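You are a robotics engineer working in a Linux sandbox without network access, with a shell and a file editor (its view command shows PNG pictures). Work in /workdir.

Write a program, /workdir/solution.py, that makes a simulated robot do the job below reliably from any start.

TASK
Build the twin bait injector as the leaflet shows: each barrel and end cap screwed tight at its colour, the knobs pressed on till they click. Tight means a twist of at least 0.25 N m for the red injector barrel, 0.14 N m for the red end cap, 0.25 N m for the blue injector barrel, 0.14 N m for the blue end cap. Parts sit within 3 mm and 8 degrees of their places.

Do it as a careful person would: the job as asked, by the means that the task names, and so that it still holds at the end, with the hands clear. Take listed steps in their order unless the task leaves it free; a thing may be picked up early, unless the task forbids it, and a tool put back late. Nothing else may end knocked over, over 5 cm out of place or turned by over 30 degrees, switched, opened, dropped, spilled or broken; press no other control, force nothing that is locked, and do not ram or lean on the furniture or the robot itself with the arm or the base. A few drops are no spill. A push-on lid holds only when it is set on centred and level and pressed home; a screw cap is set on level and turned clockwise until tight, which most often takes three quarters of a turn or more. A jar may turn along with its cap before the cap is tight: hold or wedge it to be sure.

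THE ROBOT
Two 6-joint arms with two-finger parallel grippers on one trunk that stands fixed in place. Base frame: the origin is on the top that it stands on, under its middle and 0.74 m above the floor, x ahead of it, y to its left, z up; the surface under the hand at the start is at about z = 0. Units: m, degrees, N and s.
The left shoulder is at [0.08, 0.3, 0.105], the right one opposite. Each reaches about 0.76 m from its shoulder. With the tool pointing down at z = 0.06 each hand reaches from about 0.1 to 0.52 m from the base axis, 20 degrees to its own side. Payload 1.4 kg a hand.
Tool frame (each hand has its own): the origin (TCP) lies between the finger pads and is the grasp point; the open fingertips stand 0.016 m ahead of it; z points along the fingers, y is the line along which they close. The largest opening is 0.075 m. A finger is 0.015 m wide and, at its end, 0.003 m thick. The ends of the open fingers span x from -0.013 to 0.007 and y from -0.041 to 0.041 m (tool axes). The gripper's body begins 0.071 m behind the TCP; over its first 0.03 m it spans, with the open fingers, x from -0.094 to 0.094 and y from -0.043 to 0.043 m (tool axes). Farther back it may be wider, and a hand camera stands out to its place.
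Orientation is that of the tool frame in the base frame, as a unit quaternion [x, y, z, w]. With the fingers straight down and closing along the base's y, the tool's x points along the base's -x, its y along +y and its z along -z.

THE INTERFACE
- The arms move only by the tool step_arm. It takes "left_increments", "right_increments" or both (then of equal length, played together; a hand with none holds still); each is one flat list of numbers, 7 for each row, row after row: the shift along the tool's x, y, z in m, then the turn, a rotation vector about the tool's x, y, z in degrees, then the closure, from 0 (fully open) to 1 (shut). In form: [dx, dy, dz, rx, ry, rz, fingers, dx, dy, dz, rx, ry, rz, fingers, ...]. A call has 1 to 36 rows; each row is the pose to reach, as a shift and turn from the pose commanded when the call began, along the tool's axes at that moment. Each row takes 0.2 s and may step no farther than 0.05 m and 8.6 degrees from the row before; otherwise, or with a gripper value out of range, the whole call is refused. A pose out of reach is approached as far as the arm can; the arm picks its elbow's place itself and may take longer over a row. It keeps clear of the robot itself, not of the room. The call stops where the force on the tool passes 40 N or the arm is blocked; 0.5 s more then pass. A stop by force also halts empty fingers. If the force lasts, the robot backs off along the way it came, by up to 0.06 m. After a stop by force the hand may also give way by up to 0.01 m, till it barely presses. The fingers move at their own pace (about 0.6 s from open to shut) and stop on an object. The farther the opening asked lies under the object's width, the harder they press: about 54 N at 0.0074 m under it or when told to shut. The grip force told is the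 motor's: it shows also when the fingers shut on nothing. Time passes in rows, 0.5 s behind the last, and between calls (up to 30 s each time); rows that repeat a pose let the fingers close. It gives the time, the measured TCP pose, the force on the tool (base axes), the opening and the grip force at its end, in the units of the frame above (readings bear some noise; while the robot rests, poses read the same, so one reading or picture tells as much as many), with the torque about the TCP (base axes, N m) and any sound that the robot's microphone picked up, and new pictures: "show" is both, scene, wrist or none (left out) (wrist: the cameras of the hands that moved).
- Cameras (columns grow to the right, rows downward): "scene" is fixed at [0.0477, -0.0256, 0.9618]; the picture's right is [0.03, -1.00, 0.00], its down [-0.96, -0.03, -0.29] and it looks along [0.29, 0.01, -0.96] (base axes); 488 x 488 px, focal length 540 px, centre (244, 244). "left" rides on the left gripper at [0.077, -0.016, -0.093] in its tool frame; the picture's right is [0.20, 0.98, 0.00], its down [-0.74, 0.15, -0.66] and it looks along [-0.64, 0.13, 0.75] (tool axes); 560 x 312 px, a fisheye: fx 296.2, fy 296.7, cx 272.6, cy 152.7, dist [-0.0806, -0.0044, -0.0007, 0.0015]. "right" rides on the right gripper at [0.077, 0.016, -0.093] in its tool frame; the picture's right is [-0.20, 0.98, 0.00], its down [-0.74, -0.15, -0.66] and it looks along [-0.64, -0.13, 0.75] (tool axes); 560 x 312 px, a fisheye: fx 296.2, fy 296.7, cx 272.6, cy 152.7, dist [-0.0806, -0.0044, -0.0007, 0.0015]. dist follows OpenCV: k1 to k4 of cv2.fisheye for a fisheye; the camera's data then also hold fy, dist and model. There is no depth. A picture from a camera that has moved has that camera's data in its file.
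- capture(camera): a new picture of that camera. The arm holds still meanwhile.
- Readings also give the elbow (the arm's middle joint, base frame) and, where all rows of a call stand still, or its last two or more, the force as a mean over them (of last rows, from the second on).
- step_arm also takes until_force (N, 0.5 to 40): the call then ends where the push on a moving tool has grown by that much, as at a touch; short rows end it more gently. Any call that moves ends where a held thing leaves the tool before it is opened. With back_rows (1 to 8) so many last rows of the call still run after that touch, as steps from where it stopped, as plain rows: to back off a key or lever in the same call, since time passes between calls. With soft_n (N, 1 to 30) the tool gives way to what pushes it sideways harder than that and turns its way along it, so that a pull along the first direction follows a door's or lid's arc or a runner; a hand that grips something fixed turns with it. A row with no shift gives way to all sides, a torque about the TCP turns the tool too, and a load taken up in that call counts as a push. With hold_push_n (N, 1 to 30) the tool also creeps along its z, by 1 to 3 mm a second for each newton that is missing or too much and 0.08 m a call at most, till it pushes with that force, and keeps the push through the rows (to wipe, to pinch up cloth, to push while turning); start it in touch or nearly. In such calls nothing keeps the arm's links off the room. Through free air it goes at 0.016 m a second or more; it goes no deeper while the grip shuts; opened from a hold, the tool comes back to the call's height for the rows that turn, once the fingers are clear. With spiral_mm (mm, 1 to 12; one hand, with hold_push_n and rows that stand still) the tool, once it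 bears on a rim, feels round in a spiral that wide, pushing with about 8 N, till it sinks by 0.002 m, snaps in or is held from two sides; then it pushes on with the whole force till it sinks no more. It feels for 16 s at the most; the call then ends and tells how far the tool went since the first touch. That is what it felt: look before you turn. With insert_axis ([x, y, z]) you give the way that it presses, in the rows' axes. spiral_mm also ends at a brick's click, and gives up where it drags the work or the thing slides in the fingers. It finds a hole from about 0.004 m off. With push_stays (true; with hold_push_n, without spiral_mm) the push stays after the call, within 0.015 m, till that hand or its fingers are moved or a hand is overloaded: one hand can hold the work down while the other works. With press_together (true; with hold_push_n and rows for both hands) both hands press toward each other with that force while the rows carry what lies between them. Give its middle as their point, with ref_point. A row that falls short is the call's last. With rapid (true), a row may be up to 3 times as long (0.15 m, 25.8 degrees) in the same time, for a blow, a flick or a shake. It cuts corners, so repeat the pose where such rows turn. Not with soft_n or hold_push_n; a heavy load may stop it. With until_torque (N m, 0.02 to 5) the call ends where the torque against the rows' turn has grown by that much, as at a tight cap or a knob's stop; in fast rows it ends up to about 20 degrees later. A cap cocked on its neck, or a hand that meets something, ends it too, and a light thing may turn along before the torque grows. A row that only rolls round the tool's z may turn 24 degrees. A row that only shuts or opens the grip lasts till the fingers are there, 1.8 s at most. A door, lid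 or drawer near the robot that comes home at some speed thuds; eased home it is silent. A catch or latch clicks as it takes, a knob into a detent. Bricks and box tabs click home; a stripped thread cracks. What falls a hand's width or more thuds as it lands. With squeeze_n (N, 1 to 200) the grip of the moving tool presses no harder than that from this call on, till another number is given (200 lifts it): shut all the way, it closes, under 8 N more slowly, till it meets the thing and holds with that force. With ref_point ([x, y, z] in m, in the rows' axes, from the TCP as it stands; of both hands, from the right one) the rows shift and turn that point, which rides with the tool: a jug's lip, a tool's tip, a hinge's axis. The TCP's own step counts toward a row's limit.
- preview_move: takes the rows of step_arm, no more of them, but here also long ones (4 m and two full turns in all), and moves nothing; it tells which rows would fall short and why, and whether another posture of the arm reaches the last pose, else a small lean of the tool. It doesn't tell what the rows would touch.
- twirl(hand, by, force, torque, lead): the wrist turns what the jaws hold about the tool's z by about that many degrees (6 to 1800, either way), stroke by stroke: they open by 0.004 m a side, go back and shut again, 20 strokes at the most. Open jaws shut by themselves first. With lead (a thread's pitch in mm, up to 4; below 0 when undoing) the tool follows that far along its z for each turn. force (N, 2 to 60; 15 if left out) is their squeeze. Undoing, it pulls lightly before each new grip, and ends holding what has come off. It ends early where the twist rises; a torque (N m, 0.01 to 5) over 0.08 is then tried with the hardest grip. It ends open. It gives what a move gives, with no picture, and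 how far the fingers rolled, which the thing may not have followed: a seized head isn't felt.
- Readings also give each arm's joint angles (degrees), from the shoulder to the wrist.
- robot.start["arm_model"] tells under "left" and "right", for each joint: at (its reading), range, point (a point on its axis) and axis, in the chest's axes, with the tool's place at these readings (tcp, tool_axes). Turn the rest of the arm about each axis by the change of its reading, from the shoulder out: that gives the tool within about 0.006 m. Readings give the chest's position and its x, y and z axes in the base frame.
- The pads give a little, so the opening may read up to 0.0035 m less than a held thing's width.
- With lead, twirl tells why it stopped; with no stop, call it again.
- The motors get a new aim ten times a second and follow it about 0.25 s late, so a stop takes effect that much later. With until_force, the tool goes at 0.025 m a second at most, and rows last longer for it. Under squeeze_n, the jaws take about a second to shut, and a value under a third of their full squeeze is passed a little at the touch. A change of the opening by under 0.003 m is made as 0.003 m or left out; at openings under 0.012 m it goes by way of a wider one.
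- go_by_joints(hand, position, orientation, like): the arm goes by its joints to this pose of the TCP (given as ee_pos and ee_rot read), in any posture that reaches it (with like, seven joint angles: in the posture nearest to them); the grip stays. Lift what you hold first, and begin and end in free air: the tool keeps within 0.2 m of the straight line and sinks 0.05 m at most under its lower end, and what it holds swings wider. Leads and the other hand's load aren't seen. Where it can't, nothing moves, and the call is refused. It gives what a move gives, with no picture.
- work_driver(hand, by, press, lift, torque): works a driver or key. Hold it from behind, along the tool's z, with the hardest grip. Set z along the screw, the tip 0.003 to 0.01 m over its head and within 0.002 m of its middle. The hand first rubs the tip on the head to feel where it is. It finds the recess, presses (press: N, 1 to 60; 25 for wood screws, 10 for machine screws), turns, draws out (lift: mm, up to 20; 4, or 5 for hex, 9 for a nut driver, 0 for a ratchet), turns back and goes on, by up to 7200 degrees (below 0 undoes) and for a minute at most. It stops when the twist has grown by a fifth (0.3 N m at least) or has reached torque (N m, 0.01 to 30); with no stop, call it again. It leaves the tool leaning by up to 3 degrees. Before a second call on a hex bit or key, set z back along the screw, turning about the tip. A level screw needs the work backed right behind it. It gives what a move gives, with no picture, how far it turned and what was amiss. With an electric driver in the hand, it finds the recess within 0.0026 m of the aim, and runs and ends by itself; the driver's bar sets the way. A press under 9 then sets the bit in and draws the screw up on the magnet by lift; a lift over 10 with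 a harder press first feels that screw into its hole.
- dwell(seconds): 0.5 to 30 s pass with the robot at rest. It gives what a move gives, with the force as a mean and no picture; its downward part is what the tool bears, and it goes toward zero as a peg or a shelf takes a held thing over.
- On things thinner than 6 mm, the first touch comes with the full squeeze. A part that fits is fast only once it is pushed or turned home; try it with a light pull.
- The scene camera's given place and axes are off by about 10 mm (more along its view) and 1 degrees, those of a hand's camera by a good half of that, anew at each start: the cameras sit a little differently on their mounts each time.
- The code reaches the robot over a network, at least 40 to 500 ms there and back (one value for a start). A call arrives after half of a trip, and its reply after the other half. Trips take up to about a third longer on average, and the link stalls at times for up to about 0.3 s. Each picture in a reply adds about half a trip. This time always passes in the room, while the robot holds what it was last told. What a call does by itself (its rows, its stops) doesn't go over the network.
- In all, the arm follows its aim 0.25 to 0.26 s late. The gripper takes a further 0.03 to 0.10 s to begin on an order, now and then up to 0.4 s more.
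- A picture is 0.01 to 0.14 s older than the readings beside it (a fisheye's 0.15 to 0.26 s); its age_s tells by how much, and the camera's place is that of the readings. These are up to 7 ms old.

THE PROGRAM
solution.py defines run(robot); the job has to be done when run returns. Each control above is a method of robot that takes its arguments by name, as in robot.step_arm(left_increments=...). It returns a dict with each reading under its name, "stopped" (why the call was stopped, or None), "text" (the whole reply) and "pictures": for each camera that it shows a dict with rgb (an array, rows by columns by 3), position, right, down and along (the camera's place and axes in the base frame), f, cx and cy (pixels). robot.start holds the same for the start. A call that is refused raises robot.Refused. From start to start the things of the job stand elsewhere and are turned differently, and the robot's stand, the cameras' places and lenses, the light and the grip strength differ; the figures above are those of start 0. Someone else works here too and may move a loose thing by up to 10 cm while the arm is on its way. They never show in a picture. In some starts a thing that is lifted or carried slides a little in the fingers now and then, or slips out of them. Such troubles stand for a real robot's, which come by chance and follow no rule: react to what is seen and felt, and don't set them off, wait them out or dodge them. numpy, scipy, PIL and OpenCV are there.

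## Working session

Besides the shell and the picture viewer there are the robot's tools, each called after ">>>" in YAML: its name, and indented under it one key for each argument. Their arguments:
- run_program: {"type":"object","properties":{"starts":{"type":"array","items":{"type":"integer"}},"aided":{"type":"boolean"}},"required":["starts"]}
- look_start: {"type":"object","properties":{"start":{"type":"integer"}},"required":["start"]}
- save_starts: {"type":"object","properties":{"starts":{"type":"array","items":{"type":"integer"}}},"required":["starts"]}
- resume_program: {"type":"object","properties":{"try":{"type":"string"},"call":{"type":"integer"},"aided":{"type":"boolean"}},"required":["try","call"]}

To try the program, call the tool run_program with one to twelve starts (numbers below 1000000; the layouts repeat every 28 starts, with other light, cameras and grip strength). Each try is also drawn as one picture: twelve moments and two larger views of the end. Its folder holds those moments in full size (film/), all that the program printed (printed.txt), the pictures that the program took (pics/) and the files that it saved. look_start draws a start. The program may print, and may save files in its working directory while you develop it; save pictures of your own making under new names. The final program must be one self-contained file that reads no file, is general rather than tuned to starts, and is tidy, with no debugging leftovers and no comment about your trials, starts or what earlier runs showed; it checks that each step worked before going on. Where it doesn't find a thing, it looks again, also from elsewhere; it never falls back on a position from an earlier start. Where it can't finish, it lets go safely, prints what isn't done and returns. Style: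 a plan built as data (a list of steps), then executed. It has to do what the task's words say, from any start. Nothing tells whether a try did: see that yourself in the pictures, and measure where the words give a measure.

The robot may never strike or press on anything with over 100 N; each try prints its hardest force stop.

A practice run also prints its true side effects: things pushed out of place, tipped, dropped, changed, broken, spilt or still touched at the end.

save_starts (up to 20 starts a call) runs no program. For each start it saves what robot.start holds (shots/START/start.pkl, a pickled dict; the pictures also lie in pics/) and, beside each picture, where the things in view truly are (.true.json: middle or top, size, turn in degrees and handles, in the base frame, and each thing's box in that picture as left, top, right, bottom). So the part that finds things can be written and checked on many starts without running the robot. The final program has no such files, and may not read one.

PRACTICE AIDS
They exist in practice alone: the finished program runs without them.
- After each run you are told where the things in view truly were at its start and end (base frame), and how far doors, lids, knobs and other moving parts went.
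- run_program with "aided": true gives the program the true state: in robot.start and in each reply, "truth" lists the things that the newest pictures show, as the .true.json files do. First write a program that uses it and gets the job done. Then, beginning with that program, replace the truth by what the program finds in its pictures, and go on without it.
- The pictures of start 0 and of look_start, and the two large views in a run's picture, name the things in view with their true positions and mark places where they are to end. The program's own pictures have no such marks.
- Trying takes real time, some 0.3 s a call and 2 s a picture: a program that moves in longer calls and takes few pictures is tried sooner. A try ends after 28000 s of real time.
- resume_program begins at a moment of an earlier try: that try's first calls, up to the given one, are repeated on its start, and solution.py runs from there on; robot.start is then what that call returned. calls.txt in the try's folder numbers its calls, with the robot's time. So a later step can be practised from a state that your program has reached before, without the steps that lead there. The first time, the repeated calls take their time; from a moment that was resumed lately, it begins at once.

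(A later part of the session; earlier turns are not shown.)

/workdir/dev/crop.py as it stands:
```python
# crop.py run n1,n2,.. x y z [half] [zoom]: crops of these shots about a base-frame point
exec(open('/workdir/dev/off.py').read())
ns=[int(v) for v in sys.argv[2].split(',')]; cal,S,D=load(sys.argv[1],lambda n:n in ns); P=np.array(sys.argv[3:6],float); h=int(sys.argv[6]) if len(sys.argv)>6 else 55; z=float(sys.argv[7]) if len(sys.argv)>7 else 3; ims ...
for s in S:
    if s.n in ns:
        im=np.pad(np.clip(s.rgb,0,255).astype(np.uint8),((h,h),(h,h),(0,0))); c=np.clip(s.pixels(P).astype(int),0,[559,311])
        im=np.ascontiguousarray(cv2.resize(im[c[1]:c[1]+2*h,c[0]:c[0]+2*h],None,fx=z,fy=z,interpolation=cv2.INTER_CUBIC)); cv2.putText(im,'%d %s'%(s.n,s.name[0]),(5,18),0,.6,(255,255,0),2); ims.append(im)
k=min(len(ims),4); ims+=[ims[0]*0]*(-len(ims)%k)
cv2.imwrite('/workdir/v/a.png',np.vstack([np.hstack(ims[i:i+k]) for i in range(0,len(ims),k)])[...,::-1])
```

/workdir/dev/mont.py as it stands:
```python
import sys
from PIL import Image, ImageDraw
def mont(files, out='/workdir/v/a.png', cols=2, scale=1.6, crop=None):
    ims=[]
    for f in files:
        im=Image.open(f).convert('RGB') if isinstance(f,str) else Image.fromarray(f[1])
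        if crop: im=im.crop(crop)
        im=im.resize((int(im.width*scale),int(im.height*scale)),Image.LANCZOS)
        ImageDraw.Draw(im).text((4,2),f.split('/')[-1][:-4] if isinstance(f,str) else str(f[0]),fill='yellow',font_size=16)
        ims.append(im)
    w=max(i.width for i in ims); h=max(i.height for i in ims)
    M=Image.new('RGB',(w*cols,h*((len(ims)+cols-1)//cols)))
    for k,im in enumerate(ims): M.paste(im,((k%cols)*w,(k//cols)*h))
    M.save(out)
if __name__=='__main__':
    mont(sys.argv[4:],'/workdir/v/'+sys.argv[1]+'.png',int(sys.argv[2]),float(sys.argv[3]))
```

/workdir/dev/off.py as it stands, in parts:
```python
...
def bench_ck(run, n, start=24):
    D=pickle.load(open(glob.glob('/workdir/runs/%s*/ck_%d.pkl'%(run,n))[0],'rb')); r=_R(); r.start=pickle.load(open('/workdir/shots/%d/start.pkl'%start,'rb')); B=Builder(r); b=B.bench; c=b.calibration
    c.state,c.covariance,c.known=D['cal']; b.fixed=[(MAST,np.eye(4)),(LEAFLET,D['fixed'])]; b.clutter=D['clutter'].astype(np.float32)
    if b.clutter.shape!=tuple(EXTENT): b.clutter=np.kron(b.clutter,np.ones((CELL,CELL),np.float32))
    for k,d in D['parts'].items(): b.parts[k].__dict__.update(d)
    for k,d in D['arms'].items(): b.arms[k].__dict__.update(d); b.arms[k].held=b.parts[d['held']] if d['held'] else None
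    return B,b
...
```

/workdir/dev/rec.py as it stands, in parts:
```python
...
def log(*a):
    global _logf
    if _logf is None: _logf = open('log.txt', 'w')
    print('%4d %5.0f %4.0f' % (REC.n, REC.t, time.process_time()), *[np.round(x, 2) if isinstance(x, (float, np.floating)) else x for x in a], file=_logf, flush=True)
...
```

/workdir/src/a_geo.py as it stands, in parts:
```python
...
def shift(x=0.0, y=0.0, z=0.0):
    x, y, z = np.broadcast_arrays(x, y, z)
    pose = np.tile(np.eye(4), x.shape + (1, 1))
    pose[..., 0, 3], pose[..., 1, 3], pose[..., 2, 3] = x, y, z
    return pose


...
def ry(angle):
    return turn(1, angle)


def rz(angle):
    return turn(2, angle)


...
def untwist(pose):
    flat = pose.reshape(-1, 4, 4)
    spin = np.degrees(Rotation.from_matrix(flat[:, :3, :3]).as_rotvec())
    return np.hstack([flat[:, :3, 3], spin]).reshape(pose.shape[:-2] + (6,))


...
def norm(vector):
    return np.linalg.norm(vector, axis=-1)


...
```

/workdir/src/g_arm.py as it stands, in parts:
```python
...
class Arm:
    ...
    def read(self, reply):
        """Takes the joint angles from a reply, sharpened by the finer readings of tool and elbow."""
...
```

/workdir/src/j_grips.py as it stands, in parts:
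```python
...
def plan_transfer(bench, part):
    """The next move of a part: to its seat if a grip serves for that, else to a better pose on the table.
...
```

```bash
cd /workdir; sed -i 's/s\.rgb/s.raw*s.gains/' dev/crop.py; awk '$1>=1033 && $1<=1056' runs/064_start56/log.txt | grep "settle\|strain\|look" | cut -c1-130;  python3 dev/crop.py 064_start56 1036,1037,1047,1048 213 -44 165 70 2.2; cp v/a.png v/b.png; python3 dev/crop.py 064_start56 925,927,929,931 70 -385 5 90 1.7; python3 -c "
import cv2,numpy as np;a=cv2.imread('v/b.png');b=cv2.imread('v/a.png');w=min(a.shape[1],b.shape[1]);cv2.imwrite('v/a.png',np.vstack([a[:,:w],b[:,:w]]))"
```

```text
1033  2630  215   look {'left board': 1.0} [210.25  -5.86 -90.01]
1035  2635  216   settle [-0.54  4.81 -2.13] [-0.5   0.04 -0.5  -0.01  0.31  0.07]
1036  2635  216   look {'block': 0.97} [210.22  -5.86 -90.  ]
1037  2635  216   look {'left board': 1.0} [210.22  -5.86 -89.99]
1038  2640  216   settle [-0.36  5.21 -0.88] [-0.5   0.06 -0.5   0.07  0.31  0.26]
1039  2643  216   settle [-1.4   5.63 -1.45] [-0.5   0.04 -0.5   0.06  0.28  0.37]
1040  2646  216   settle [-0.27  4.9   0.61] [-0.5   0.01 -0.4  -0.05  0.26  0.32]
1041  2649  216   settle [-0.82  5.09 -0.38] [-0.5   0.03 -0.46 -0.06  0.28  0.37]
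1042  2652  216   settle [ 0.01  4.6  -1.03] [-0.5  -0.06 -0.45 -0.06  0.32  0.36]
1043  2656  216   settle [-0.12  5.12 -0.86] [-0.5  -0.06 -0.45 -0.06  0.29  0.27]
1044  2659  216   settle [ 0.5   4.73 -0.98] [-0.5  -0.06 -0.45 -0.06  0.33  0.4 ]
1046  2664  216   settle [-1.36  3.54 -0.75] [-0.5   0.02 -0.5  -0.02  0.27  0.28]
1047  2664  216   look {'block': 0.99, 'right board': 0.95} [209.94  -6.18 -89.93]
1048  2664  216   look {'left board': 1.0} [209.93  -6.18 -89.93]
1049  2669  217   settle [-0.87  2.72 -1.1 ] [-0.5   0.16 -0.5   0.17  0.32  0.25]
1050  2672  217   settle [-3.29  4.22 -1.38] [-0.5   0.24 -0.5   0.08  0.31  0.29]
1051  2675  217   settle [-1.92  4.41 -2.03] [-0.5   0.15 -0.5  -0.    0.26  0.28]
1052  2678  217   settle [-1.48  4.17 -0.57] [-0.5   0.15 -0.5  -0.08  0.19  0.28]
1053  2682  217   settle [-0.62  5.49 -0.8 ] [-0.5   0.03 -0.43 -0.2   0.17  0.37]
1054  2685  217   settle [-0.15  4.74 -1.84] [-0.5  -0.05 -0.5  -0.12  0.23  0.4 ]
1055  2688  217   settle [-0.47  4.48 -0.7 ] [-0.5   0.07 -0.5   0.05  0.15  0.3 ]
```

View /workdir/v/a.png

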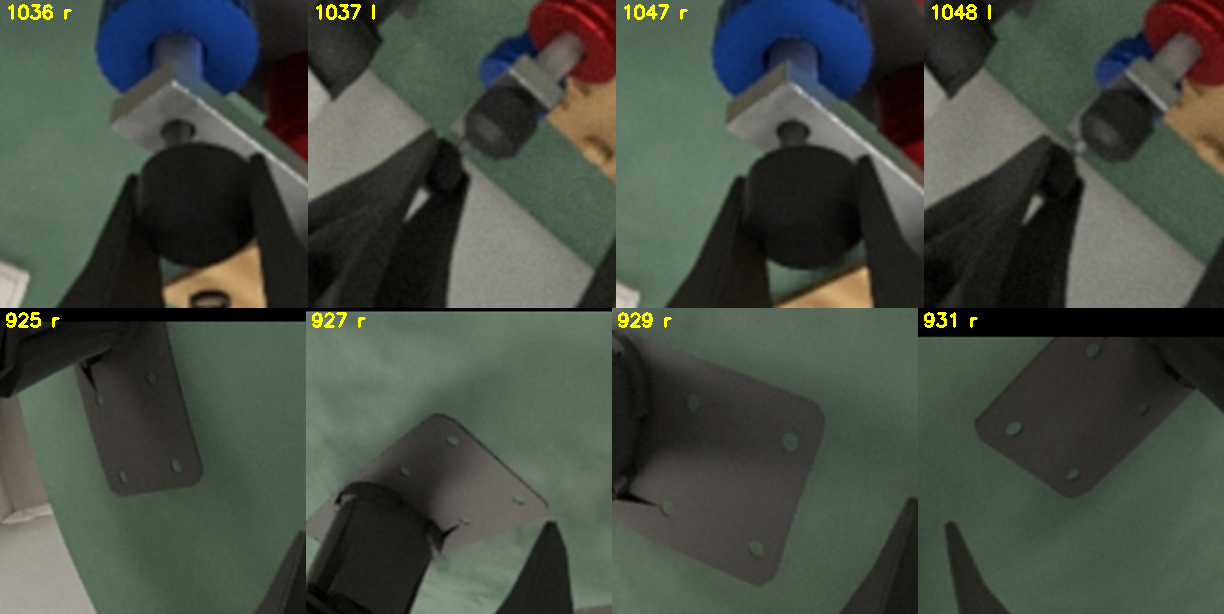

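```bash
cd /workdir; awk '($1>=845 && $1<=856) || ($1>=1018 && $1<=1030)|| ($1>=1186 && $1<=1215)' runs/064_start56/log.txt | grep "settle\|strain" | cut -c1-130; for f in runs/064*/log.txt; do echo $f $(grep -c "settle" $f) $(grep settle $f | grep -c "\] \[ *-\?0.5 ") $(grep -c strain $f) $(grep -c "(short" $f); done; grep "(short" runs/064*/log.txt | cut -c1-250; grep -c go_by runs/064_start56/calls.txt
```

```text
 845  2117  135   settle [-1.42 -0.12 -1.69] [ 0.18 -0.08 -0.29 -0.14  0.02  0.1 ]
 848  2121  135   settle [ 0.31 -0.5  -0.57] [ 0.18 -0.08 -0.34 -0.06  0.07  0.03]
 849  2124  135   settle [ 0.34 -0.65  0.06] [ 0.25 -0.08 -0.34 -0.06  0.02 -0.04]
 850  2128  135   settle [0.19 2.08 0.3 ] [ 0.09 -0.07 -0.34 -0.03  0.08  0.08]
 851  2131  135   settle [ 0.63 -0.53  0.7 ] [ 0.12 -0.07 -0.34 -0.03  0.1   0.06]
 852  2134  135   settle [ 0.34 -0.2   1.03] [ 0.14 -0.05 -0.28 -0.05  0.11  0.17]
 853  2137  135   settle [-0.57  0.27 -0.88] [ 0.14  0.01 -0.42  0.04  0.11  0.17]
 854  2140  135   settle [ 0.51  0.72 -0.41] [ 0.14 -0.06 -0.38  0.05  0.11  0.17]
1022  2604  214   settle [-2.29  5.23  1.15] [-0.3   0.06 -0.41 -0.13  0.16  0.1 ]
1023  2607  214   settle [-0.4   2.93 -0.42] [-0.49  0.08 -0.46 -0.12  0.11 -0.05]
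1024  2610  214   settle [-0.17  1.2   0.03] [-0.5   0.08 -0.46 -0.12  0.14 -0.05]
1025  2614  214   settle [0.02 1.68 0.05] [-0.5   0.08 -0.46 -0.12  0.22 -0.02]
1203  3059  228   settle [0.05 3.86 0.71] [-0.5   0.2  -0.38 -0.06  0.22  0.06]
1204  3062  228   settle [0.24 2.12 0.81] [-0.5   0.2  -0.38 -0.06  0.13 -0.18]
1205  3066  228   settle [0.09 1.76 0.73] [-0.5   0.2  -0.38 -0.06  0.09 -0.15]
1206  3069  228   settle [0.12 1.18 1.04] [-0.5   0.2  -0.38 -0.06  0.08 -0.2 ]
runs/064_start56/log.txt 505 331 0 0
runs/064_start58/log.txt 129 0 0 0
runs/064_start59/log.txt 148 0 0 0
runs/064_start61/log.txt 143 0 1 0
runs/064_start64/log.txt 4 0 0 0
runs/064_start65/log.txt 158 0 0 1
runs/064_start69/log.txt 159 0 0 0
runs/064_start72/log.txt 99 0 1 0
runs/064_start75/log.txt 202 0 1 0
runs/064_start81/log.txt 168 0 1 0
runs/064_start82/log.txt 30 0 0 0
runs/064_start65/log.txt:1017  2317  168    (short) , approached as far as the arm can: row 8 (row 8: the arm would meet the robot's body; short by 0.007 m and 8.0 degrees)
10
```

```bash
cd /workdir; L() { awk -v a=$2 -v b=$3 '$1>=a && $1<=b' runs/064_start$1/log.txt | grep -v "settle\|look {\|guides" | cut -c1-${4:-110} | sed 's/  */ /g'; echo; }; L 59 995 1322 | awk '!/inspect/ || /blue 2 /'; L 58 790 1200 | awk '!/inspect/ || /link 2 /'
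```

```text
 995 2163 161 check knob at red 0.75 [-0.34 0.63 1.06 -0.47 -0.27 0.03] ('T', [196, 36, 168], 0)
 995 2163 161 CHECKPOINT 995 fit knob at red 243
 995 2163 161 STEP fit knob at blue
1000 2178 163 inspect knob at blue 2 0.38 0.38 [ 93.24 -392.97 -3.85] 10.34 17.47
1010 2216 183 inspect knob at blue 2 0.41 0.41 [ 81.25 -389.26 2.09] 84.41 3.28
1020 2247 195 inspect knob at blue 2 0.42 0.41 [ 95.36 -381.31 -1.38] 54.71 -89.69
1030 2275 204 inspect knob at blue 2 0.37 0.36 [ 94.77 -390.54 1.1 ] 34.6 75.93
1040 2315 224 inspect knob at blue 2 0.47 0.45 [ 84.49 -385.32 11.38] 95.97 -88.6
1046 2332 232 TROUBLE fit knob at blue Failure('the knob at blue was not found') 
1087 2414 238 STEP fit knob at blue
1091 2429 239 inspect knob at blue 2 0.3 0.29 [ 94.03 222.06 0.47] 67.11 -89.03
1101 2458 254 inspect knob at blue 2 0.42 0.41 [ 97.69 209.77 8.02] 83.8 83.45
1111 2493 270 inspect knob at blue 2 0.37 0.37 [ 95.55 218.22 11.34] 103.43 -90.01
1121 2526 278 inspect knob at blue 2 -0.11 -0.13 [216.66 556.31 16.3 ] 81.21 -166.56
1164 2620 291 inspect knob at blue 2 0.29 0.26 [ 102.53 -220.28 -4.43] 44.03 179.2
1170 2638 296 TROUBLE fit knob at blue Failure('the knob at blue was not found') 
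1211 2718 303 STEP fit knob at blue
1215 2734 305 inspect knob at blue 2 0.32 0.31 [ 88.31 219.41 6.67] 85.58 -55.16
1225 2777 325 inspect knob at blue 2 0.41 0.4 [ 88.46 218. 7.32] 88.27 -51.2
1235 2813 340 inspect knob at blue 2 0.38 0.37 [ 98.64 209.53 6.59] 80.61 -171.95
1245 2846 353 inspect knob at blue 2 0.44 0.41 [101.38 211.85 -3.78] 40.62 179.17
1255 2885 370 inspect knob at blue 2 0.46 0.4 [ 96.57 223.13 2.36] 62.75 -89.03
1261 2908 381 TROUBLE fit knob at blue Failure('the knob at blue was not found') 
1302 2989 388 STEP fit knob at blue
1306 3006 390 inspect knob at blue 2 0.25 0.2 [ 95.02 -223.75 -5.12] 5.46 119.08
1316 3036 401 inspect knob at blue 2 0.87 0.65 [ 358.15 -214.83 12.16] 0.1 -159.03
1316 3036 402 plan knob at blue right 4.22 True [207.05 -33.99 160.2 ] [ 4.95 0. 18.22 -0. -160
1318 3040 403 take knob at blue 0.79 [ 0. -0. -0.] [ 0.16 -0.19 -0.13]
1321 3047 403 gripped 22.7 30.9 24 [ 0.08 0. -0.02 0. -0.25 0. ]

 793 1912 138 check blue cap 0.77 [-0.06 -0.05 -0.05 0.09 -0.25 0.03] ('T', [214, -87, 121], 0)
 793 1912 138 CHECKPOINT 793 screw blue cap 243
 793 1912 138 STEP fit link
 797 1924 139 inspect link 2 0.62 0 [ 177.1 -389.27 20.98] 0.65 -16.86
 797 1924 139 plan link right -4.58 True [206.87 -49.13 149.2 ] [ -13.23 0. 19.51 -0. -170. -
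 799 1928 139 take link 0.95 [0. 0. 0.19] [-0.15 -0.41 -0.02]
 802 1936 140 gripped 19.2 21.6 19.8 [ 0.65 0. 0.91 0. -0.41 0. ]
 804 1939 140 held 0.84 [-0.26 -0.27 0.76 -0.05 0.08 -0.88]
 810 1962 147 held 0.65 [-1.15 -0.03 1.06 -0.31 -0.06 0.03]
 814 1967 147 held 0.69 [ 5.12 0.04 -4.91 -0.45 -1.69 -0.29]
 817 1976 147 dipped 18 -2.7 [-1.71 -0.45 0.04 -0.26 0.55 -0.25]
 818 1979 147 lowered 4.09 [-1.59 -0.21 0.56 0.44 -0.96 -0.24]
 822 1984 148 check link 0.52 [-0.8 1. 5.77 2.08 -1.34 0.13] ('T', [215, -55, 163], 12)
 825 1989 149 check link 0.71 [-3.21 0.76 9.91 2.25 11.15 0.81] ('T', [215, -55, 163], 12)
 826 1998 151 TROUBLE fit link Failure('the link does not sit in its place') 
 867 2082 160 STEP fit link
 871 2096 161 check link 0.87 [-3.29 1.97 7.54 8.54 13.04 0.41] ('T', [215, -55, 163], 12)
 874 2102 162 check link 0.5 [-1.7 2.5 4.54 8.11 0.86 -0.59] ('T', [215, -55, 163], 12)
 879 2117 164 inspect link 2 0.33 0.06 [221.84 -53.77 149.45] 87.36 -174.09
 886 2137 166 inspect link 2 0.14 -0.45 [220.11 29.93 124.86] 0.64 -20.76
 929 2238 180 inspect link 2 0.12 0.08 [ 24.98 247.67 2.48] 2.32 -85.37
 970 2335 215 TROUBLE fit link NoWay('no free view was found') 
1011 2450 218 STEP fit link
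1013 2460 245 TROUBLE fit link NoWay('no free view was found') 
1054 2571 250 STEP fit link
1058 2585 251 inspect link 2 -0.02 -0.03 [167.41 7.39 167.29] 11.4 -124.31
1101 2683 258 inspect link 2 0.03 0.01 [ 64.54 -251.53 31.38] 83.51 -45.52
1140 2766 282 TROUBLE fit link NoWay('no free view was found') 
1178 2864 285 STEP fit link
1182 2871 286 check link 0.95 [-0.29 0.21 0.74 1.05 0.13 0.43] ('T', [215, -52, 153], 0)
1182 2871 286 CHECKPOINT 1182 fit link 251
1182 2871 286 STEP fit knob at red
1187 2886 289 plan knob at red left -7.42 False [462. 362. 0.5] [ -3.89 0. 17.79 0. 130. 0.
1189 2892 290 take knob at red 0.82 [-0.46 -0. -0.1 ] [-0.01 -0.48 -0.33]
1192 2900 290 gripped 22.8 27.9 24 [ 0.85 0. -0.28 0. -0.33 0. ]
1194 2903 290 held 0.64 [ 0.16 -0.27 -0.05 -0.05 -0.12 -0. ]
1197 2909 290 held 0.9 [-0.05 0.08 0.57 0.06 0.68 0. ]
```

```bash
cd /workdir; cat > dev/stat.py <<'E'
import glob,sys,collections,numpy as np,re
np.set_printoptions(precision=1,suppress=True,linewidth=200)
D=collections.defaultdict(lambda:collections.defaultdict(list))
for r in sys.argv[1:]:
  for f in glob.glob('/workdir/runs/%s*/log.txt'%r):
    k=None
    for l in open(f):
        w=l.replace('[',' ').replace(']',' ').split()
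        if len(w)<5: continue
        if w[3]=='STEP': k=w[4][0]+':'+[x for x in w[4:]+['?'] if x not in('fit','screw','red','blue')][0]
        if w[3]=='lowered': D['lowered'][k].append(float(w[4]))
        if w[3]=='dipped' and '56' not in f: D['dipped'][k+w[4]].append(float(w[5]))
        if w[3]=='check':
            n=[float(x) for x in re.findall(r'-?\d+\.\d*',l.split('(')[0])]; D['check z'][k].append(n[3]); D['check xy'][k].append(np.hypot(n[1],n[2])); D['check share'][k].append(n[0]*10)
for a in D:
    print(a)
    for k,v in D[a].items(): v=np.sort(v); print('  ',k,len(v),v[:3],np.round(np.median(v),1),v[-6:])
E
python3 dev/stat.py 064 058_start30 057_start1
```

```text
dipped
   f:insert11 23 [-7.  -6.8 -6.6] -5.6 [-4.2 -3.9 -3.1 -3.  -2.8 -2.4]
   f:barrel11 20 [-6.6 -5.9 -5.9] -5.3 [-5.1 -5.  -4.9 -4.8 -4.6 -4.2]
   f:brace43 10 [-6.2 -6.  -5.9] -5.6 [-5.8 -5.5 -5.3 -5.1 -4.9 -4.3]
   f:rod65.5 20 [-8.2 -7.9 -7.8] -6.9 [-6.1 -5.9 -5.9 -5.7 -5.4 -4.8]
   f:cap26 21 [-7.3 -7.  -6.9] -6.0 [-5.5 -5.3 -5.2 -4.7 -4.3  4.9]
   f:cap10 20 [-6.3 -6.2 -6.1] -5.7 [-4.8 -4.8 -4.8 -4.7 -4.2 -4. ]
   f:link18 10 [-7.1 -6.8 -6.6] -6.3 [-6.5 -6.1 -5.6 -5.1 -4.9 -2.7]
   f:knob10 20 [-7.8 -7.3 -7.1] -5.9 [-5.4 -5.2 -5.1 -4.9 -4.6 -2.8]
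lowered
   f:insert 24 [-3.  -2.6 -2.3] -0.7 [-0.   0.1  0.6  1.1  1.2  3.9]
   f:barrel 22 [1.2 1.3 1.6] 2.3 [2.7 2.8 2.8 2.9 3.  3.2]
   f:brace 11 [0.3 0.5 0.5] 0.9 [0.9 1.  1.1 1.1 1.2 1.3]
   f:rod 22 [-0.5  0.2  0.3] 0.9 [1.1 1.1 1.1 1.3 1.4 1.4]
   f:cap 22 [-0.8 -0.7 -0.6] -0.1 [0.5 0.5 0.6 0.8 1.  1.1]
   f:link 11 [-1.2 -0.3 -0.3] -0.1 [-0.1 -0.   0.2  0.4  0.9  4.1]
   f:knob 21 [-2.2 -2.  -1.7] -1.1 [-0.7 -0.7 -0.6 -0.6 -0.3 -0.3]
check z
   f:insert 25 [-1.1 -0.2 -0.2] 0.2 [0.5 0.5 0.5 0.5 0.7 0.8]
   f:ring 61 [-1.4 -0.6 -0.4] 6.2 [ 9.   9.1  9.2  9.3  9.7 10.6]
   f:barrel 22 [4.7 4.8 4.9] 5.3 [5.6 5.6 5.7 5.7 5.8 5.9]
   s:barrel 22 [-0.3 -0.3 -0.2] 0.3 [0.5 0.6 0.6 0.7 0.8 0.9]
   f:brace 11 [-0.1  0.2  0.2] 0.2 [0.2 0.4 0.4 0.5 0.6 0.6]
   f:rod 25 [-0.2 -0.2 -0.1] 0.2 [0.7 0.7 0.7 0.9 1.  1.2]
   f:cap 24 [3.3 3.7 3.7] 4.0 [4.2 4.4 4.5 4.8 5.  5.3]
   s:cap 22 [-1.5 -1.2 -0.9] -0.3 [0.  0.1 0.1 0.1 0.3 0.3]
   f:link 15 [-1.4 -0.1  0.3] 0.6 [0.7 0.8 4.5 5.8 7.5 9.9]
   f:knob 23 [0.3 0.5 0.5] 0.9 [1.1 1.1 1.1 1.2 1.2 1.2]
check xy
   f:insert 25 [0.1 0.3 0.3] 0.7 [0.9 1.  1.1 1.2 1.9 2.1]
   f:ring 61 [0.  0.1 0.2] 0.7 [1.3 1.3 1.4 2.3 2.3 2.5]
   f:barrel 22 [0.1 0.1 0.1] 0.2 [0.3 0.5 0.5 0.5 0.6 0.6]
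   s:barrel 22 [0.1 0.2 0.2] 0.4 [0.5 0.5 0.6 0.7 0.8 1. ]
   f:brace 11 [0.2 0.3 0.3] 0.4 [0.4 0.4 0.4 0.4 0.5 0.6]
   f:rod 25 [0.2 0.3 0.4] 0.9 [1.4 1.7 1.8 2.1 2.3 6.1]
   f:cap 24 [0.1 0.1 0.2] 0.4 [0.5 0.6 0.6 0.9 1.  1.4]
   s:cap 22 [0.1 0.1 0.1] 0.3 [0.4 0.4 0.4 0.5 0.5 0.7]
   f:link 15 [0.4 0.4 0.5] 0.8 [0.9 0.9 1.3 3.  3.3 3.8]
   f:knob 23 [0.1 0.2 0.2] 0.7 [0.9 1.  1.1 1.2 2.  2.3]
check share
   f:insert 25 [5.9 6.  6.2] 7.7 [8.  8.  8.  8.1 8.4 8.4]
   f:ring 61 [4.2 4.3 4.4] 7.0 [8.  8.  8.1 8.1 8.3 8.6]
   f:barrel 22 [6.4 6.4 6.6] 7.4 [7.9 8.  8.  8.4 8.6 8.7]
   s:barrel 22 [7.1 7.5 7.7] 8.4 [8.7 8.7 8.9 8.9 9.  9.1]
   f:brace 11 [7.8 8.1 8.2] 8.6 [8.6 8.7 8.7 8.7 8.8 8.9]
   f:rod 25 [5.9 6.  6. ] 6.5 [7.7 7.8 7.8 7.9 8.1 8.4]
   f:cap 24 [5.2 6.9 7.3] 7.9 [7.9 8.  8.1 8.2 8.4 8.5]
   s:cap 22 [6.8 7.1 7.2] 7.8 [8.4 8.5 8.5 8.8 8.9 9.1]
   f:link 15 [5.  5.2 7.1] 8.3 [8.4 8.4 8.7 8.7 8.7 9.5]
   f:knob 23 [6.4 6.5 6.7] 7.8 [8.2 8.3 8.5 8.6 8.6 8.8]
```

```bash
cd /workdir; for f in runs/064*/log.txt; do echo -n "$(echo $f | cut -c10-16): "; awk '/STEP fit ring/{printf "| "} /check ring/{gsub(/[\[\]]/," "); printf "%s ",$11} /pressed/{printf "P "}' $f; echo; done; L() { awk -v a=$2 -v b=$3 '$1>=a && $1<=b' runs/064_start$1/log.txt | grep -v "look {\|guides" | cut -c1-${4:-110} | sed 's/  */ /g; s/\(settle \[[^]]*\]\).*/\1/'; echo; }; L 82 150 290
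```

```text
start56: | 0.33 | 0.77 
start58: | 8.12 7.88 P -0.12 | 7.32 8.16 P -0.06 
start59: | 0.36 | -0.56 
start61: | 0.17 | 0.73 
start64: 
start65: | 6.47 6.61 P -1.41 | 8.33 8.5 P 7.91 7.9 P 0.62 
start69: | 6.13 6.76 P 0.07 | 0.1 
start72: | 9.66 8.98 P 8.25 8.51 P 0.41 | 0.04 
start75: | 0.54 | 7.01 7.01 P 0.43 
start81: | -0.18 | 7.5 7.18 P 0.38 
start82: | 7.43 6.92 P 0.2 | 4.18 -0.42 | 6.88 4.44 | 6.22 0.56 | 7.22 5.27 P 9.14 10.59 P 8.81 9.21 P 9.29 8.18 | 5.24 7.02 | 
 151 350 77 check ring at red 0.67 [ 1.18 0.33 6.92 3.74 -17.26 0.02] ('T', [214, 57, 43], 17)
 157 368 78 settle [-0.02 -0.79 -0.2 ]
 158 372 78 settle [ 0.27 -0.41 0.02]
 161 378 78 pressed [-0.38 0.4 -8.99]
 164 380 79 check ring at red 0.65 [ 0.97 -0.04 0.2 -1. -1.81 -0. ] ('T', [214, 56, 36], 0)
 165 385 79 CHECKPOINT 165 fit ring at red 243
 165 385 79 STEP fit ring at blue
 170 400 80 inspect ring at blue 2 0.8 0 [ 323.03 -221.81 20.79] 0.1 -67.11
 170 400 81 plan ring at blue right 1.89 True [206.44 -7.91 58.2 ] [ 0.5 13.63 21.63 0. -178
 172 404 81 take ring at blue 0.82 [-0. 0. 0.] [-0.03 0.27 -0.57]
 174 409 81 settle [0. 0.3 0.66]
 176 412 81 gripped 6.1 14.2 6.6 [ 0. 0. 0. 0. -0. 0.02]
 179 416 81 held 0.74 [ 1.3 -0.1 1.19 1.01 3.84 1.02]
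 184 440 93 held 0.55 [ 3.33 1.87 -5.03 2.84 -2.14 -0.35]
 186 445 93 settle [ 0.21 -0.17 -0.54]
 188 445 94 held 0.59 [-0.64 -0.45 1.41 -1.53 0.9 0.12]
 189 449 94 settle [ 0.83 -0.48 -0.24]
 190 452 94 settle [ 0.05 0.07 -0.05]
 194 456 94 check ring at blue 0.71 [-2.02 1.14 4.18 10.92 29. -0.02] ('T', [210, -13, 44], 29)
 197 461 95 check ring at blue 0.44 [-0.25 0.1 -0.42 -0.16 2.77 0.01] ('T', [210, -13, 44], 29)
 200 470 97 TROUBLE fit ring at blue Failure('the ring at blue does not sit in its place') 
 241 551 108 STEP fit ring at blue
 245 567 109 check ring at blue 0.78 [-1.13 -0.12 6.88 6.13 19.49 -0.03] ('T', [210, -13, 44], 29)
 248 574 110 check ring at blue 0.43 [-1.16 -0.59 4.44 0.79 8.33 -0.01] ('T', [210, -13, 44], 29)
```

```bash
cd /workdir; L() { awk -v a=$2 -v b=$3 '$1>=a && $1<=b' runs/064_start$1/log.txt | grep -v "look {\|guides\|settle\|inspect" | cut -c1-${4:-110} | sed 's/  */ /g'; echo; }; L 82 715 800;  python3 dev/crop.py 064_start82 188,194,197,245,248,$(awk '$1>=715 && $1<=800 && /check ring/{printf "%s,",$1}' runs/064_start82/log.txt | cut -d, -f2-8) 210 -12 45 45 3
```

```text
 715 1516 171 STEP fit ring at blue
 719 1524 171 check ring at blue 0.86 [-0.75 0.08 7.22 6.49 19.42 -0.03] ('T', [210, -13, 44], 29)
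 722 1531 172 check ring at blue 0.45 [ 0.04 -0.23 5.27 5.44 9.02 -0.05] ('T', [210, -13, 44], 29)
 734 1565 173 pressed [-0.11 1.02 -4.04]
 737 1568 174 check ring at blue 0.65 [ 0.31 0.24 9.14 13.87 28.83 0.04] ('T', [210, -13, 44], 29)
 740 1572 175 check ring at blue 0.48 [ 1.94 -1.17 10.59 7.97 17.15 0.05] ('T', [210, -13, 44], 29)
 749 1593 176 pressed [-0.14 1.24 -4.03]
 752 1596 176 check ring at blue 0.65 [ 0.51 -0.26 8.81 21.63 23.47 -0.05] ('T', [210, -13, 44], 30)
 755 1602 177 check ring at blue 0.75 [ 0.56 -0.6 9.21 21.34 23.7 -0.04] ('T', [210, -13, 44], 30)
 770 1643 178 pressed [-0.17 1.11 -8.8 ]
 773 1646 179 check ring at blue 0.7 [-0.01 -0.57 9.29 21.91 23.36 -0.09] ('T', [210, -12, 44], 29)
 777 1663 185 check ring at blue 0.74 [ 0.86 -0.3 8.18 19.09 24.24 -0. ] ('T', [210, -12, 44], 29)
```

View /workdir/v/a.png

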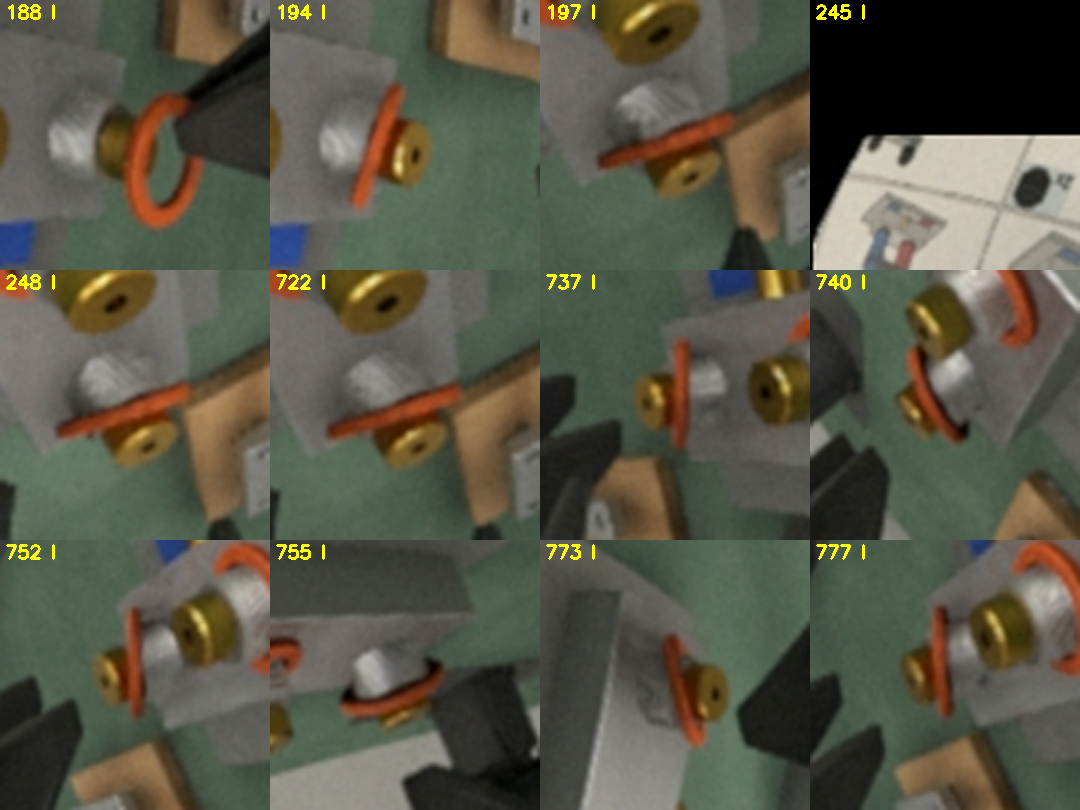

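```bash
cd /workdir
L() { awk -v a=$2 -v b=$3 '$1>=a && $1<=b' runs/064_start$1/log.txt | grep -v "look {\|guides" | cut -c1-${4:-140} | sed 's/  */ /g; s/\(settle \[[^]]*\]\).*/\1/'; echo; }; L 64 63 176; python3 dev/crop.py 064_start64 65,67,69,118,120,122,173,175 342 268 22 50 2.7;  cp v/a.png v/b.png; python3 dev/crop.py 064_start64 173,175,222,224 402 323 21 50 2.7; python3 -c "
import cv2,numpy as np;a=cv2.imread('v/b.png');b=cv2.imread('v/a.png');w=min(a.shape[1],b.shape[1]);cv2.imwrite('v/a.png',np.vstack([a[:,:w],b[:,:w]]))"; grep capture runs/064_start64/calls.txt | awk '$1>60 && $1<180{printf "%s ",$1}'
```

```text
 63 156 35 CHECKPOINT 63 bring block 211
 63 156 35 STEP fit insert at red
 67 166 36 inspect insert at red 2 0.78 0.42 [331.25 270.68 12.39] 1.54 120.6
 67 166 37 plan insert at red left 1.86 True [208.99 60.24 40.8 ] [ 0.5 0. 25. 0. 180. 0. ]
 69 172 37 take insert at red 0.75 [-0. 0. 0.] [ 0.45 0.01 -0.62]
 71 177 37 settle [-0.35 0.19 -0.85]
 72 180 37 gripped 0.0 34.4 17.8 [ 0.67 0. 0.86 0. -0.14 0. ]
 72 180 37 TROUBLE fit insert at red Failure('the insert at red was not gripped') 
 113 266 47 STEP fit insert at red
 117 285 49 inspect insert at red 2 0.5 0.4 [377.44 320. 16. ] 64.63 -143.61
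 119 291 50 inspect insert at red 3 0.41 0.32 [375.78 322.33 15.42] 62.06 -134.53
 121 297 52 inspect insert at red 4 0.6 0.3 [375.76 323.25 16.12] 65.73 -132.03
 121 297 53 plan insert at red left -3.28 True [208.22 61.05 40.8 ] [ 11.4 0. 26.56 -0. -145. -0. ]
 123 304 53 take insert at red 0.74 [-0.14 0.45 0.54] [ 0.25 -0.25 -0.24]
 125 310 53 settle [ 0.6 -0.1 0.68]
 126 312 53 gripped 17.0 13.0 17.8 [ 0.54 0. -0.07 0. -0.26 0. ]
 127 314 53 TROUBLE fit insert at red Slip('stopped in row 7 (left hand): the held thing left the tool; the commanded pose is now the me
 170 405 60 STEP fit insert at red
 174 420 62 inspect insert at red 2 0.53 0.37 [382.3 326.67 21.25] 91.0 -0.34
 176 426 63 inspect insert at red 3 0.57 0.34 [382.34 327. 20.96] 89.68 -1.54
 176 426 77 TROUBLE fit insert at red NoWay('no grip was found for the insert at red') 

62 63 65 67 69 77 79 81 83 85 87 89 91 93 96 98 100 102 104 106 108 110 112 115 117 119 121 123 134 136 138 140 142 144 146 148 150 153 155 157 159 161 163 165 167 169 172 174 176 Traceback (most recent call last):
  File "/workdir/dev/crop.py", line 8, in <module>
    k=min(len(ims),4); ims+=[ims[0]*0]*(-len(ims)%k)
                             ~~~^^^
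IndexError: list index out of range
```

View /workdir/v/a.png

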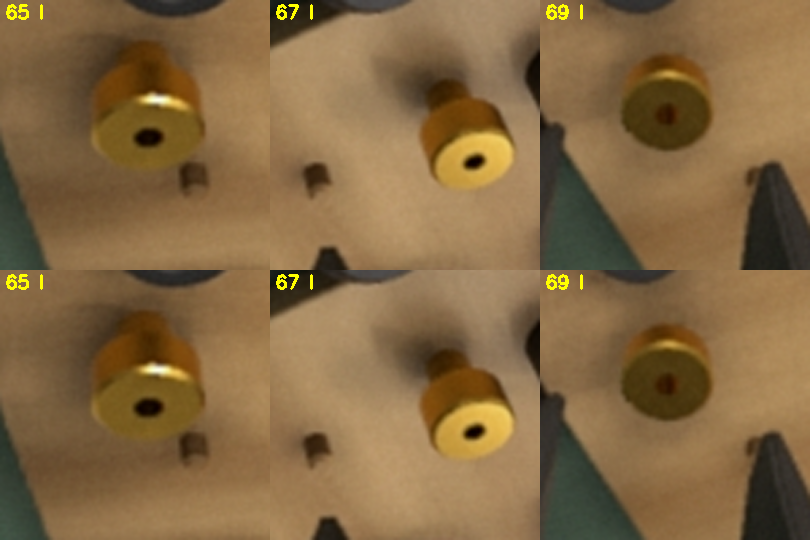

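```bash
cd /workdir; python3 dev/crop.py 064_start64 123,172,174,176 392 327 21 100 1.5; cat > dev/t3.py <<'E'
exec(open('/workdir/dev/off.py').read())
B,b=bench_ck('064_start64',63); p=b.parts['insert at red']
p.pose=shift(382.34,327,20.96)@rz(-1.54)@ry(89.68)
for n,q in b.parts.items():
    if q.pose is not None and norm(q.centre-p.centre)<130: print(n,q.centre)
def T(*but):
    keep={n:b.parts[n].pose for n in but}
    for n in but: b.parts[n].pose=None
    t0=time.time()
    try: tr=plan_transfer(b,p); print(but,tr.merit,tr.sink.watch,untwist(tr.grip),tr.opening,time.time()-t0)
    except NoWay as e: print(but,e,time.time()-t0)
    for n in but: b.parts[n].pose=keep[n]
T(); T('red cap'); T('red barrel'); T('rod at red')
E
python3 dev/t3.py
```

```text
red barrel [430.1  351.24  54.77]
red cap [367.89 353.23  19.79]
ring at red [306.41 355.29  23.37]
rod at red [427.78 274.97  67.49]
insert at red [391.79 326.75  21.01]
() no grip was found for the insert at red 8.675414085388184
('red cap',) no grip was found for the insert at red 6.169768571853638
('red barrel',) -12.29551968436223 False [ 17.94   0.    10.69   0.   -85.     0.  ] 27.8 8.743919849395752
('rod at red',) no grip was found for the insert at red 6.339383125305176
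```

View /workdir/v/a.png

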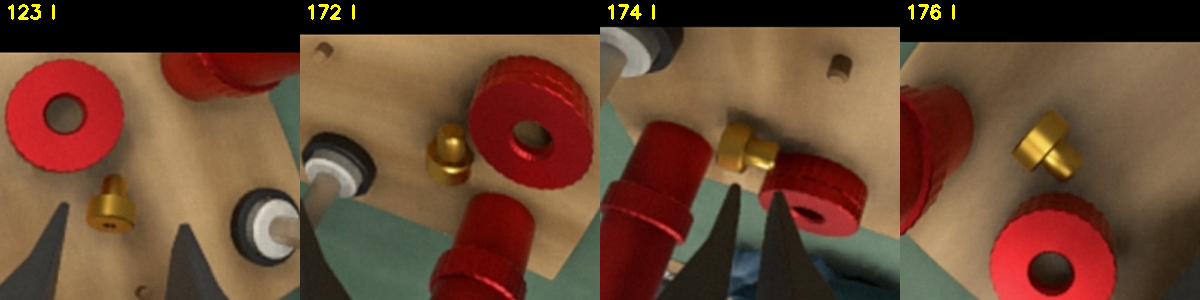

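```bash
cd /workdir; L() { awk -v a=$2 -v b=$3 '$1>=a && $1<=b' runs/064_start$1/log.txt | grep -v "look {\|guides\|settle" | cut -c1-${4:-150} | sed 's/  */ /g; s/\(settle \[[^]]*\]\).*/\1/'; echo; }; L 61 128 250; L 61 740 777; L 75 96 160; L 65 1005 1017; grep strain runs/064*/log.txt | cut -c1-150
```

```text
 130 304 62 check insert at red 0.8 [-0.31 0.35 0.04 0.55 2.12 -0.02] ('T', [204, 72, 48], 0)
 131 308 62 CHECKPOINT 131 fit insert at red 236
 131 308 62 STEP fit insert at blue
 136 320 65 inspect insert at blue 2 0.75 0.47 [ 356.22 -178.69 11.9 ] 1.9 130.18
 136 320 65 plan insert at blue right 1.64 True [208.11 6.02 40.8 ] [ 0.5 0. 25. 0. 180. 0. ]
 136 320 68 TROUBLE fit insert at blue NoWay('no free way for the right arm') 
 177 402 71 STEP fit insert at blue
 181 413 73 inspect insert at blue 2 0.77 0.47 [ 355.76 -178.99 12.02] 1.89 124.01
 181 413 74 plan insert at blue right 1.86 True [207.65 6.05 40.8 ] [ 0.5 0. 25. 0. 180. 0. ]
 181 413 76 TROUBLE fit insert at blue NoWay('no free way for the right arm') 
 222 494 80 STEP fit insert at blue
 226 506 82 inspect insert at blue 2 0.79 0.47 [ 355.92 -179.56 11.72] 1.97 105.55
 226 506 82 plan insert at blue right 2.7 True [207.48 5.97 40.8 ] [ 0.5 0. 25. 0. 180. 0. ]
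 228 516 84 take insert at blue 0.74 [-0. 0. 0.] [-0.45 0.85 -0.14]
 231 523 84 gripped 16.8 14.4 17.8 [-0.06 0. -0.54 0. 0.21 0. ]
 233 526 84 held 0.66 [ 0.76 0.54 -1.26 0.14 2.34 -0. ]
 238 535 85 held 0.76 [-1.9 0.29 1.99 0.25 -3.85 0.03]
 242 540 85 held 0.8 [ 0.19 -0.68 -0.22 0.04 0.57 -0. ]
 244 545 85 dipped 11 -3.93 [-1.01 0.08 -0. 0.23 0.39 -0.3 ]
 245 547 85 lowered -0.51 [ 0.17 0.47 0. 0.09 0.09 -0.17]
 249 551 85 check insert at blue 0.78 [ 0.74 -0.23 0.5 0.02 0.38 -0. ] ('T', [203, 3, 48], 0)
 250 555 85 CHECKPOINT 250 fit insert at blue 236
 250 555 85 STEP fit ring at red

 742 1638 142 check red cap 0.75 [-0.04 -0.38 -0.44 -0.05 -0.15 0.02] ('T', [204, 71, 121], 0)
 742 1638 142 CHECKPOINT 742 screw red cap 236
 742 1638 142 STEP fit blue cap
 748 1650 144 inspect blue cap 2 0.89 0.65 [ 355.72 -260.59 -0.15] 0.58 151.43
 748 1650 144 plan blue cap right 0.23 True [208. 5.7 117.8] [ 5.29 0. 19.16 -0. -160. -0. ]
 750 1657 144 take blue cap 0.67 [-0. -0. -0.] [0.01 0.18 0.05]
 754 1666 145 gripped 41.3 20.2 41.6 [-0.07 0. -0.64 0. -0.09 0. ]
 756 1669 145 held 0.64 [ 1.19 0.97 0.24 -0.64 -0.26 -0. ]
 761 1682 147 held 0.53 [ 6.12 -0.98 -4.19 0.47 -2.47 0.08]
 766 1690 147 held 0.48 [ 1.04 -0.14 0.08 -0.07 -2.63 0.01]
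 774 1714 147 dipped 26 4.86 [-4.74 0.81 1.41 0.23 -1.22 -0.35]
 777 1717 148 held 0.46 [ 2.13 -0.36 6.96 -0.35 -23.37 -0.17]
 777 1717 148 TROUBLE fit blue cap NoWay("out of the right arm's reach") 

 100 248 43 inspect insert at blue 2 0.82 0.42 [337.89 -56.53 18.71] 179.65 2.92
 100 248 46 plan insert at blue right -15.02 False [ 304.68 -339.32 9.42] [-0.21 0. 10.29 0. 45. 0. ]
 102 254 46 take insert at blue 0.73 [-0. 0. 0.] [0.57 0.27 0.23]
 107 268 46 gripped 8.9 15.1 9.8 [ 1.16 0. -0.76 0. 0.1 0. ]
 109 271 46 held 0.71 [ 8.63 0.55 -1.11 0.09 -2.11 0.01]
 109 271 46 TROUBLE fit insert at blue NoWay('the insert at blue cannot be set down with this grip') 
 114 282 47 held 0.73 [ 1.16 0.43 -0.43 -0.02 0.32 0. ]
 157 368 61 STEP fit insert at blue

1005 2290 166 heard snap
1005 2290 166 press 16 -0.49 snap
1010 2296 166 check knob at red 0.88 [ 1.1 -0.35 1.05 0.19 -0.15 -0.02] ('T', [200, -33, 168], 0)
1011 2301 167 CHECKPOINT 1011 fit knob at red 245
1011 2301 167 STEP fit knob at blue
1016 2314 168 inspect knob at blue 2 0.43 0.39 [ 87.86 -378.97 3.7 ] 69.59 -88.63
1017 2317 168 (short) , approached as far as the arm can: row 8 (row 8: the arm would meet the robot's body; short by 0.007 m and 8.0 degrees)
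1017 2317 168 TROUBLE fit knob at blue Failure('the right arm fell short') 

runs/064_start61/log.txt: 324   719  103    (strain) left [-0.41 -1.17  0.97 -3.37 -0.64  0.7 ]
runs/064_start72/log.txt: 311   841  121    (strain) right [ 0.43  0.71  0.76  0.71 -2.7  -0.53]
runs/064_start75/log.txt: 335   801   91    (strain) left [ 0.35 -0.92  0.69 -2.8  -0.64  0.74]
runs/064_start81/log.txt: 351   877  120    (strain) right [-0.69 -1.11  0.97 -2.87  0.79 -0.89]
```

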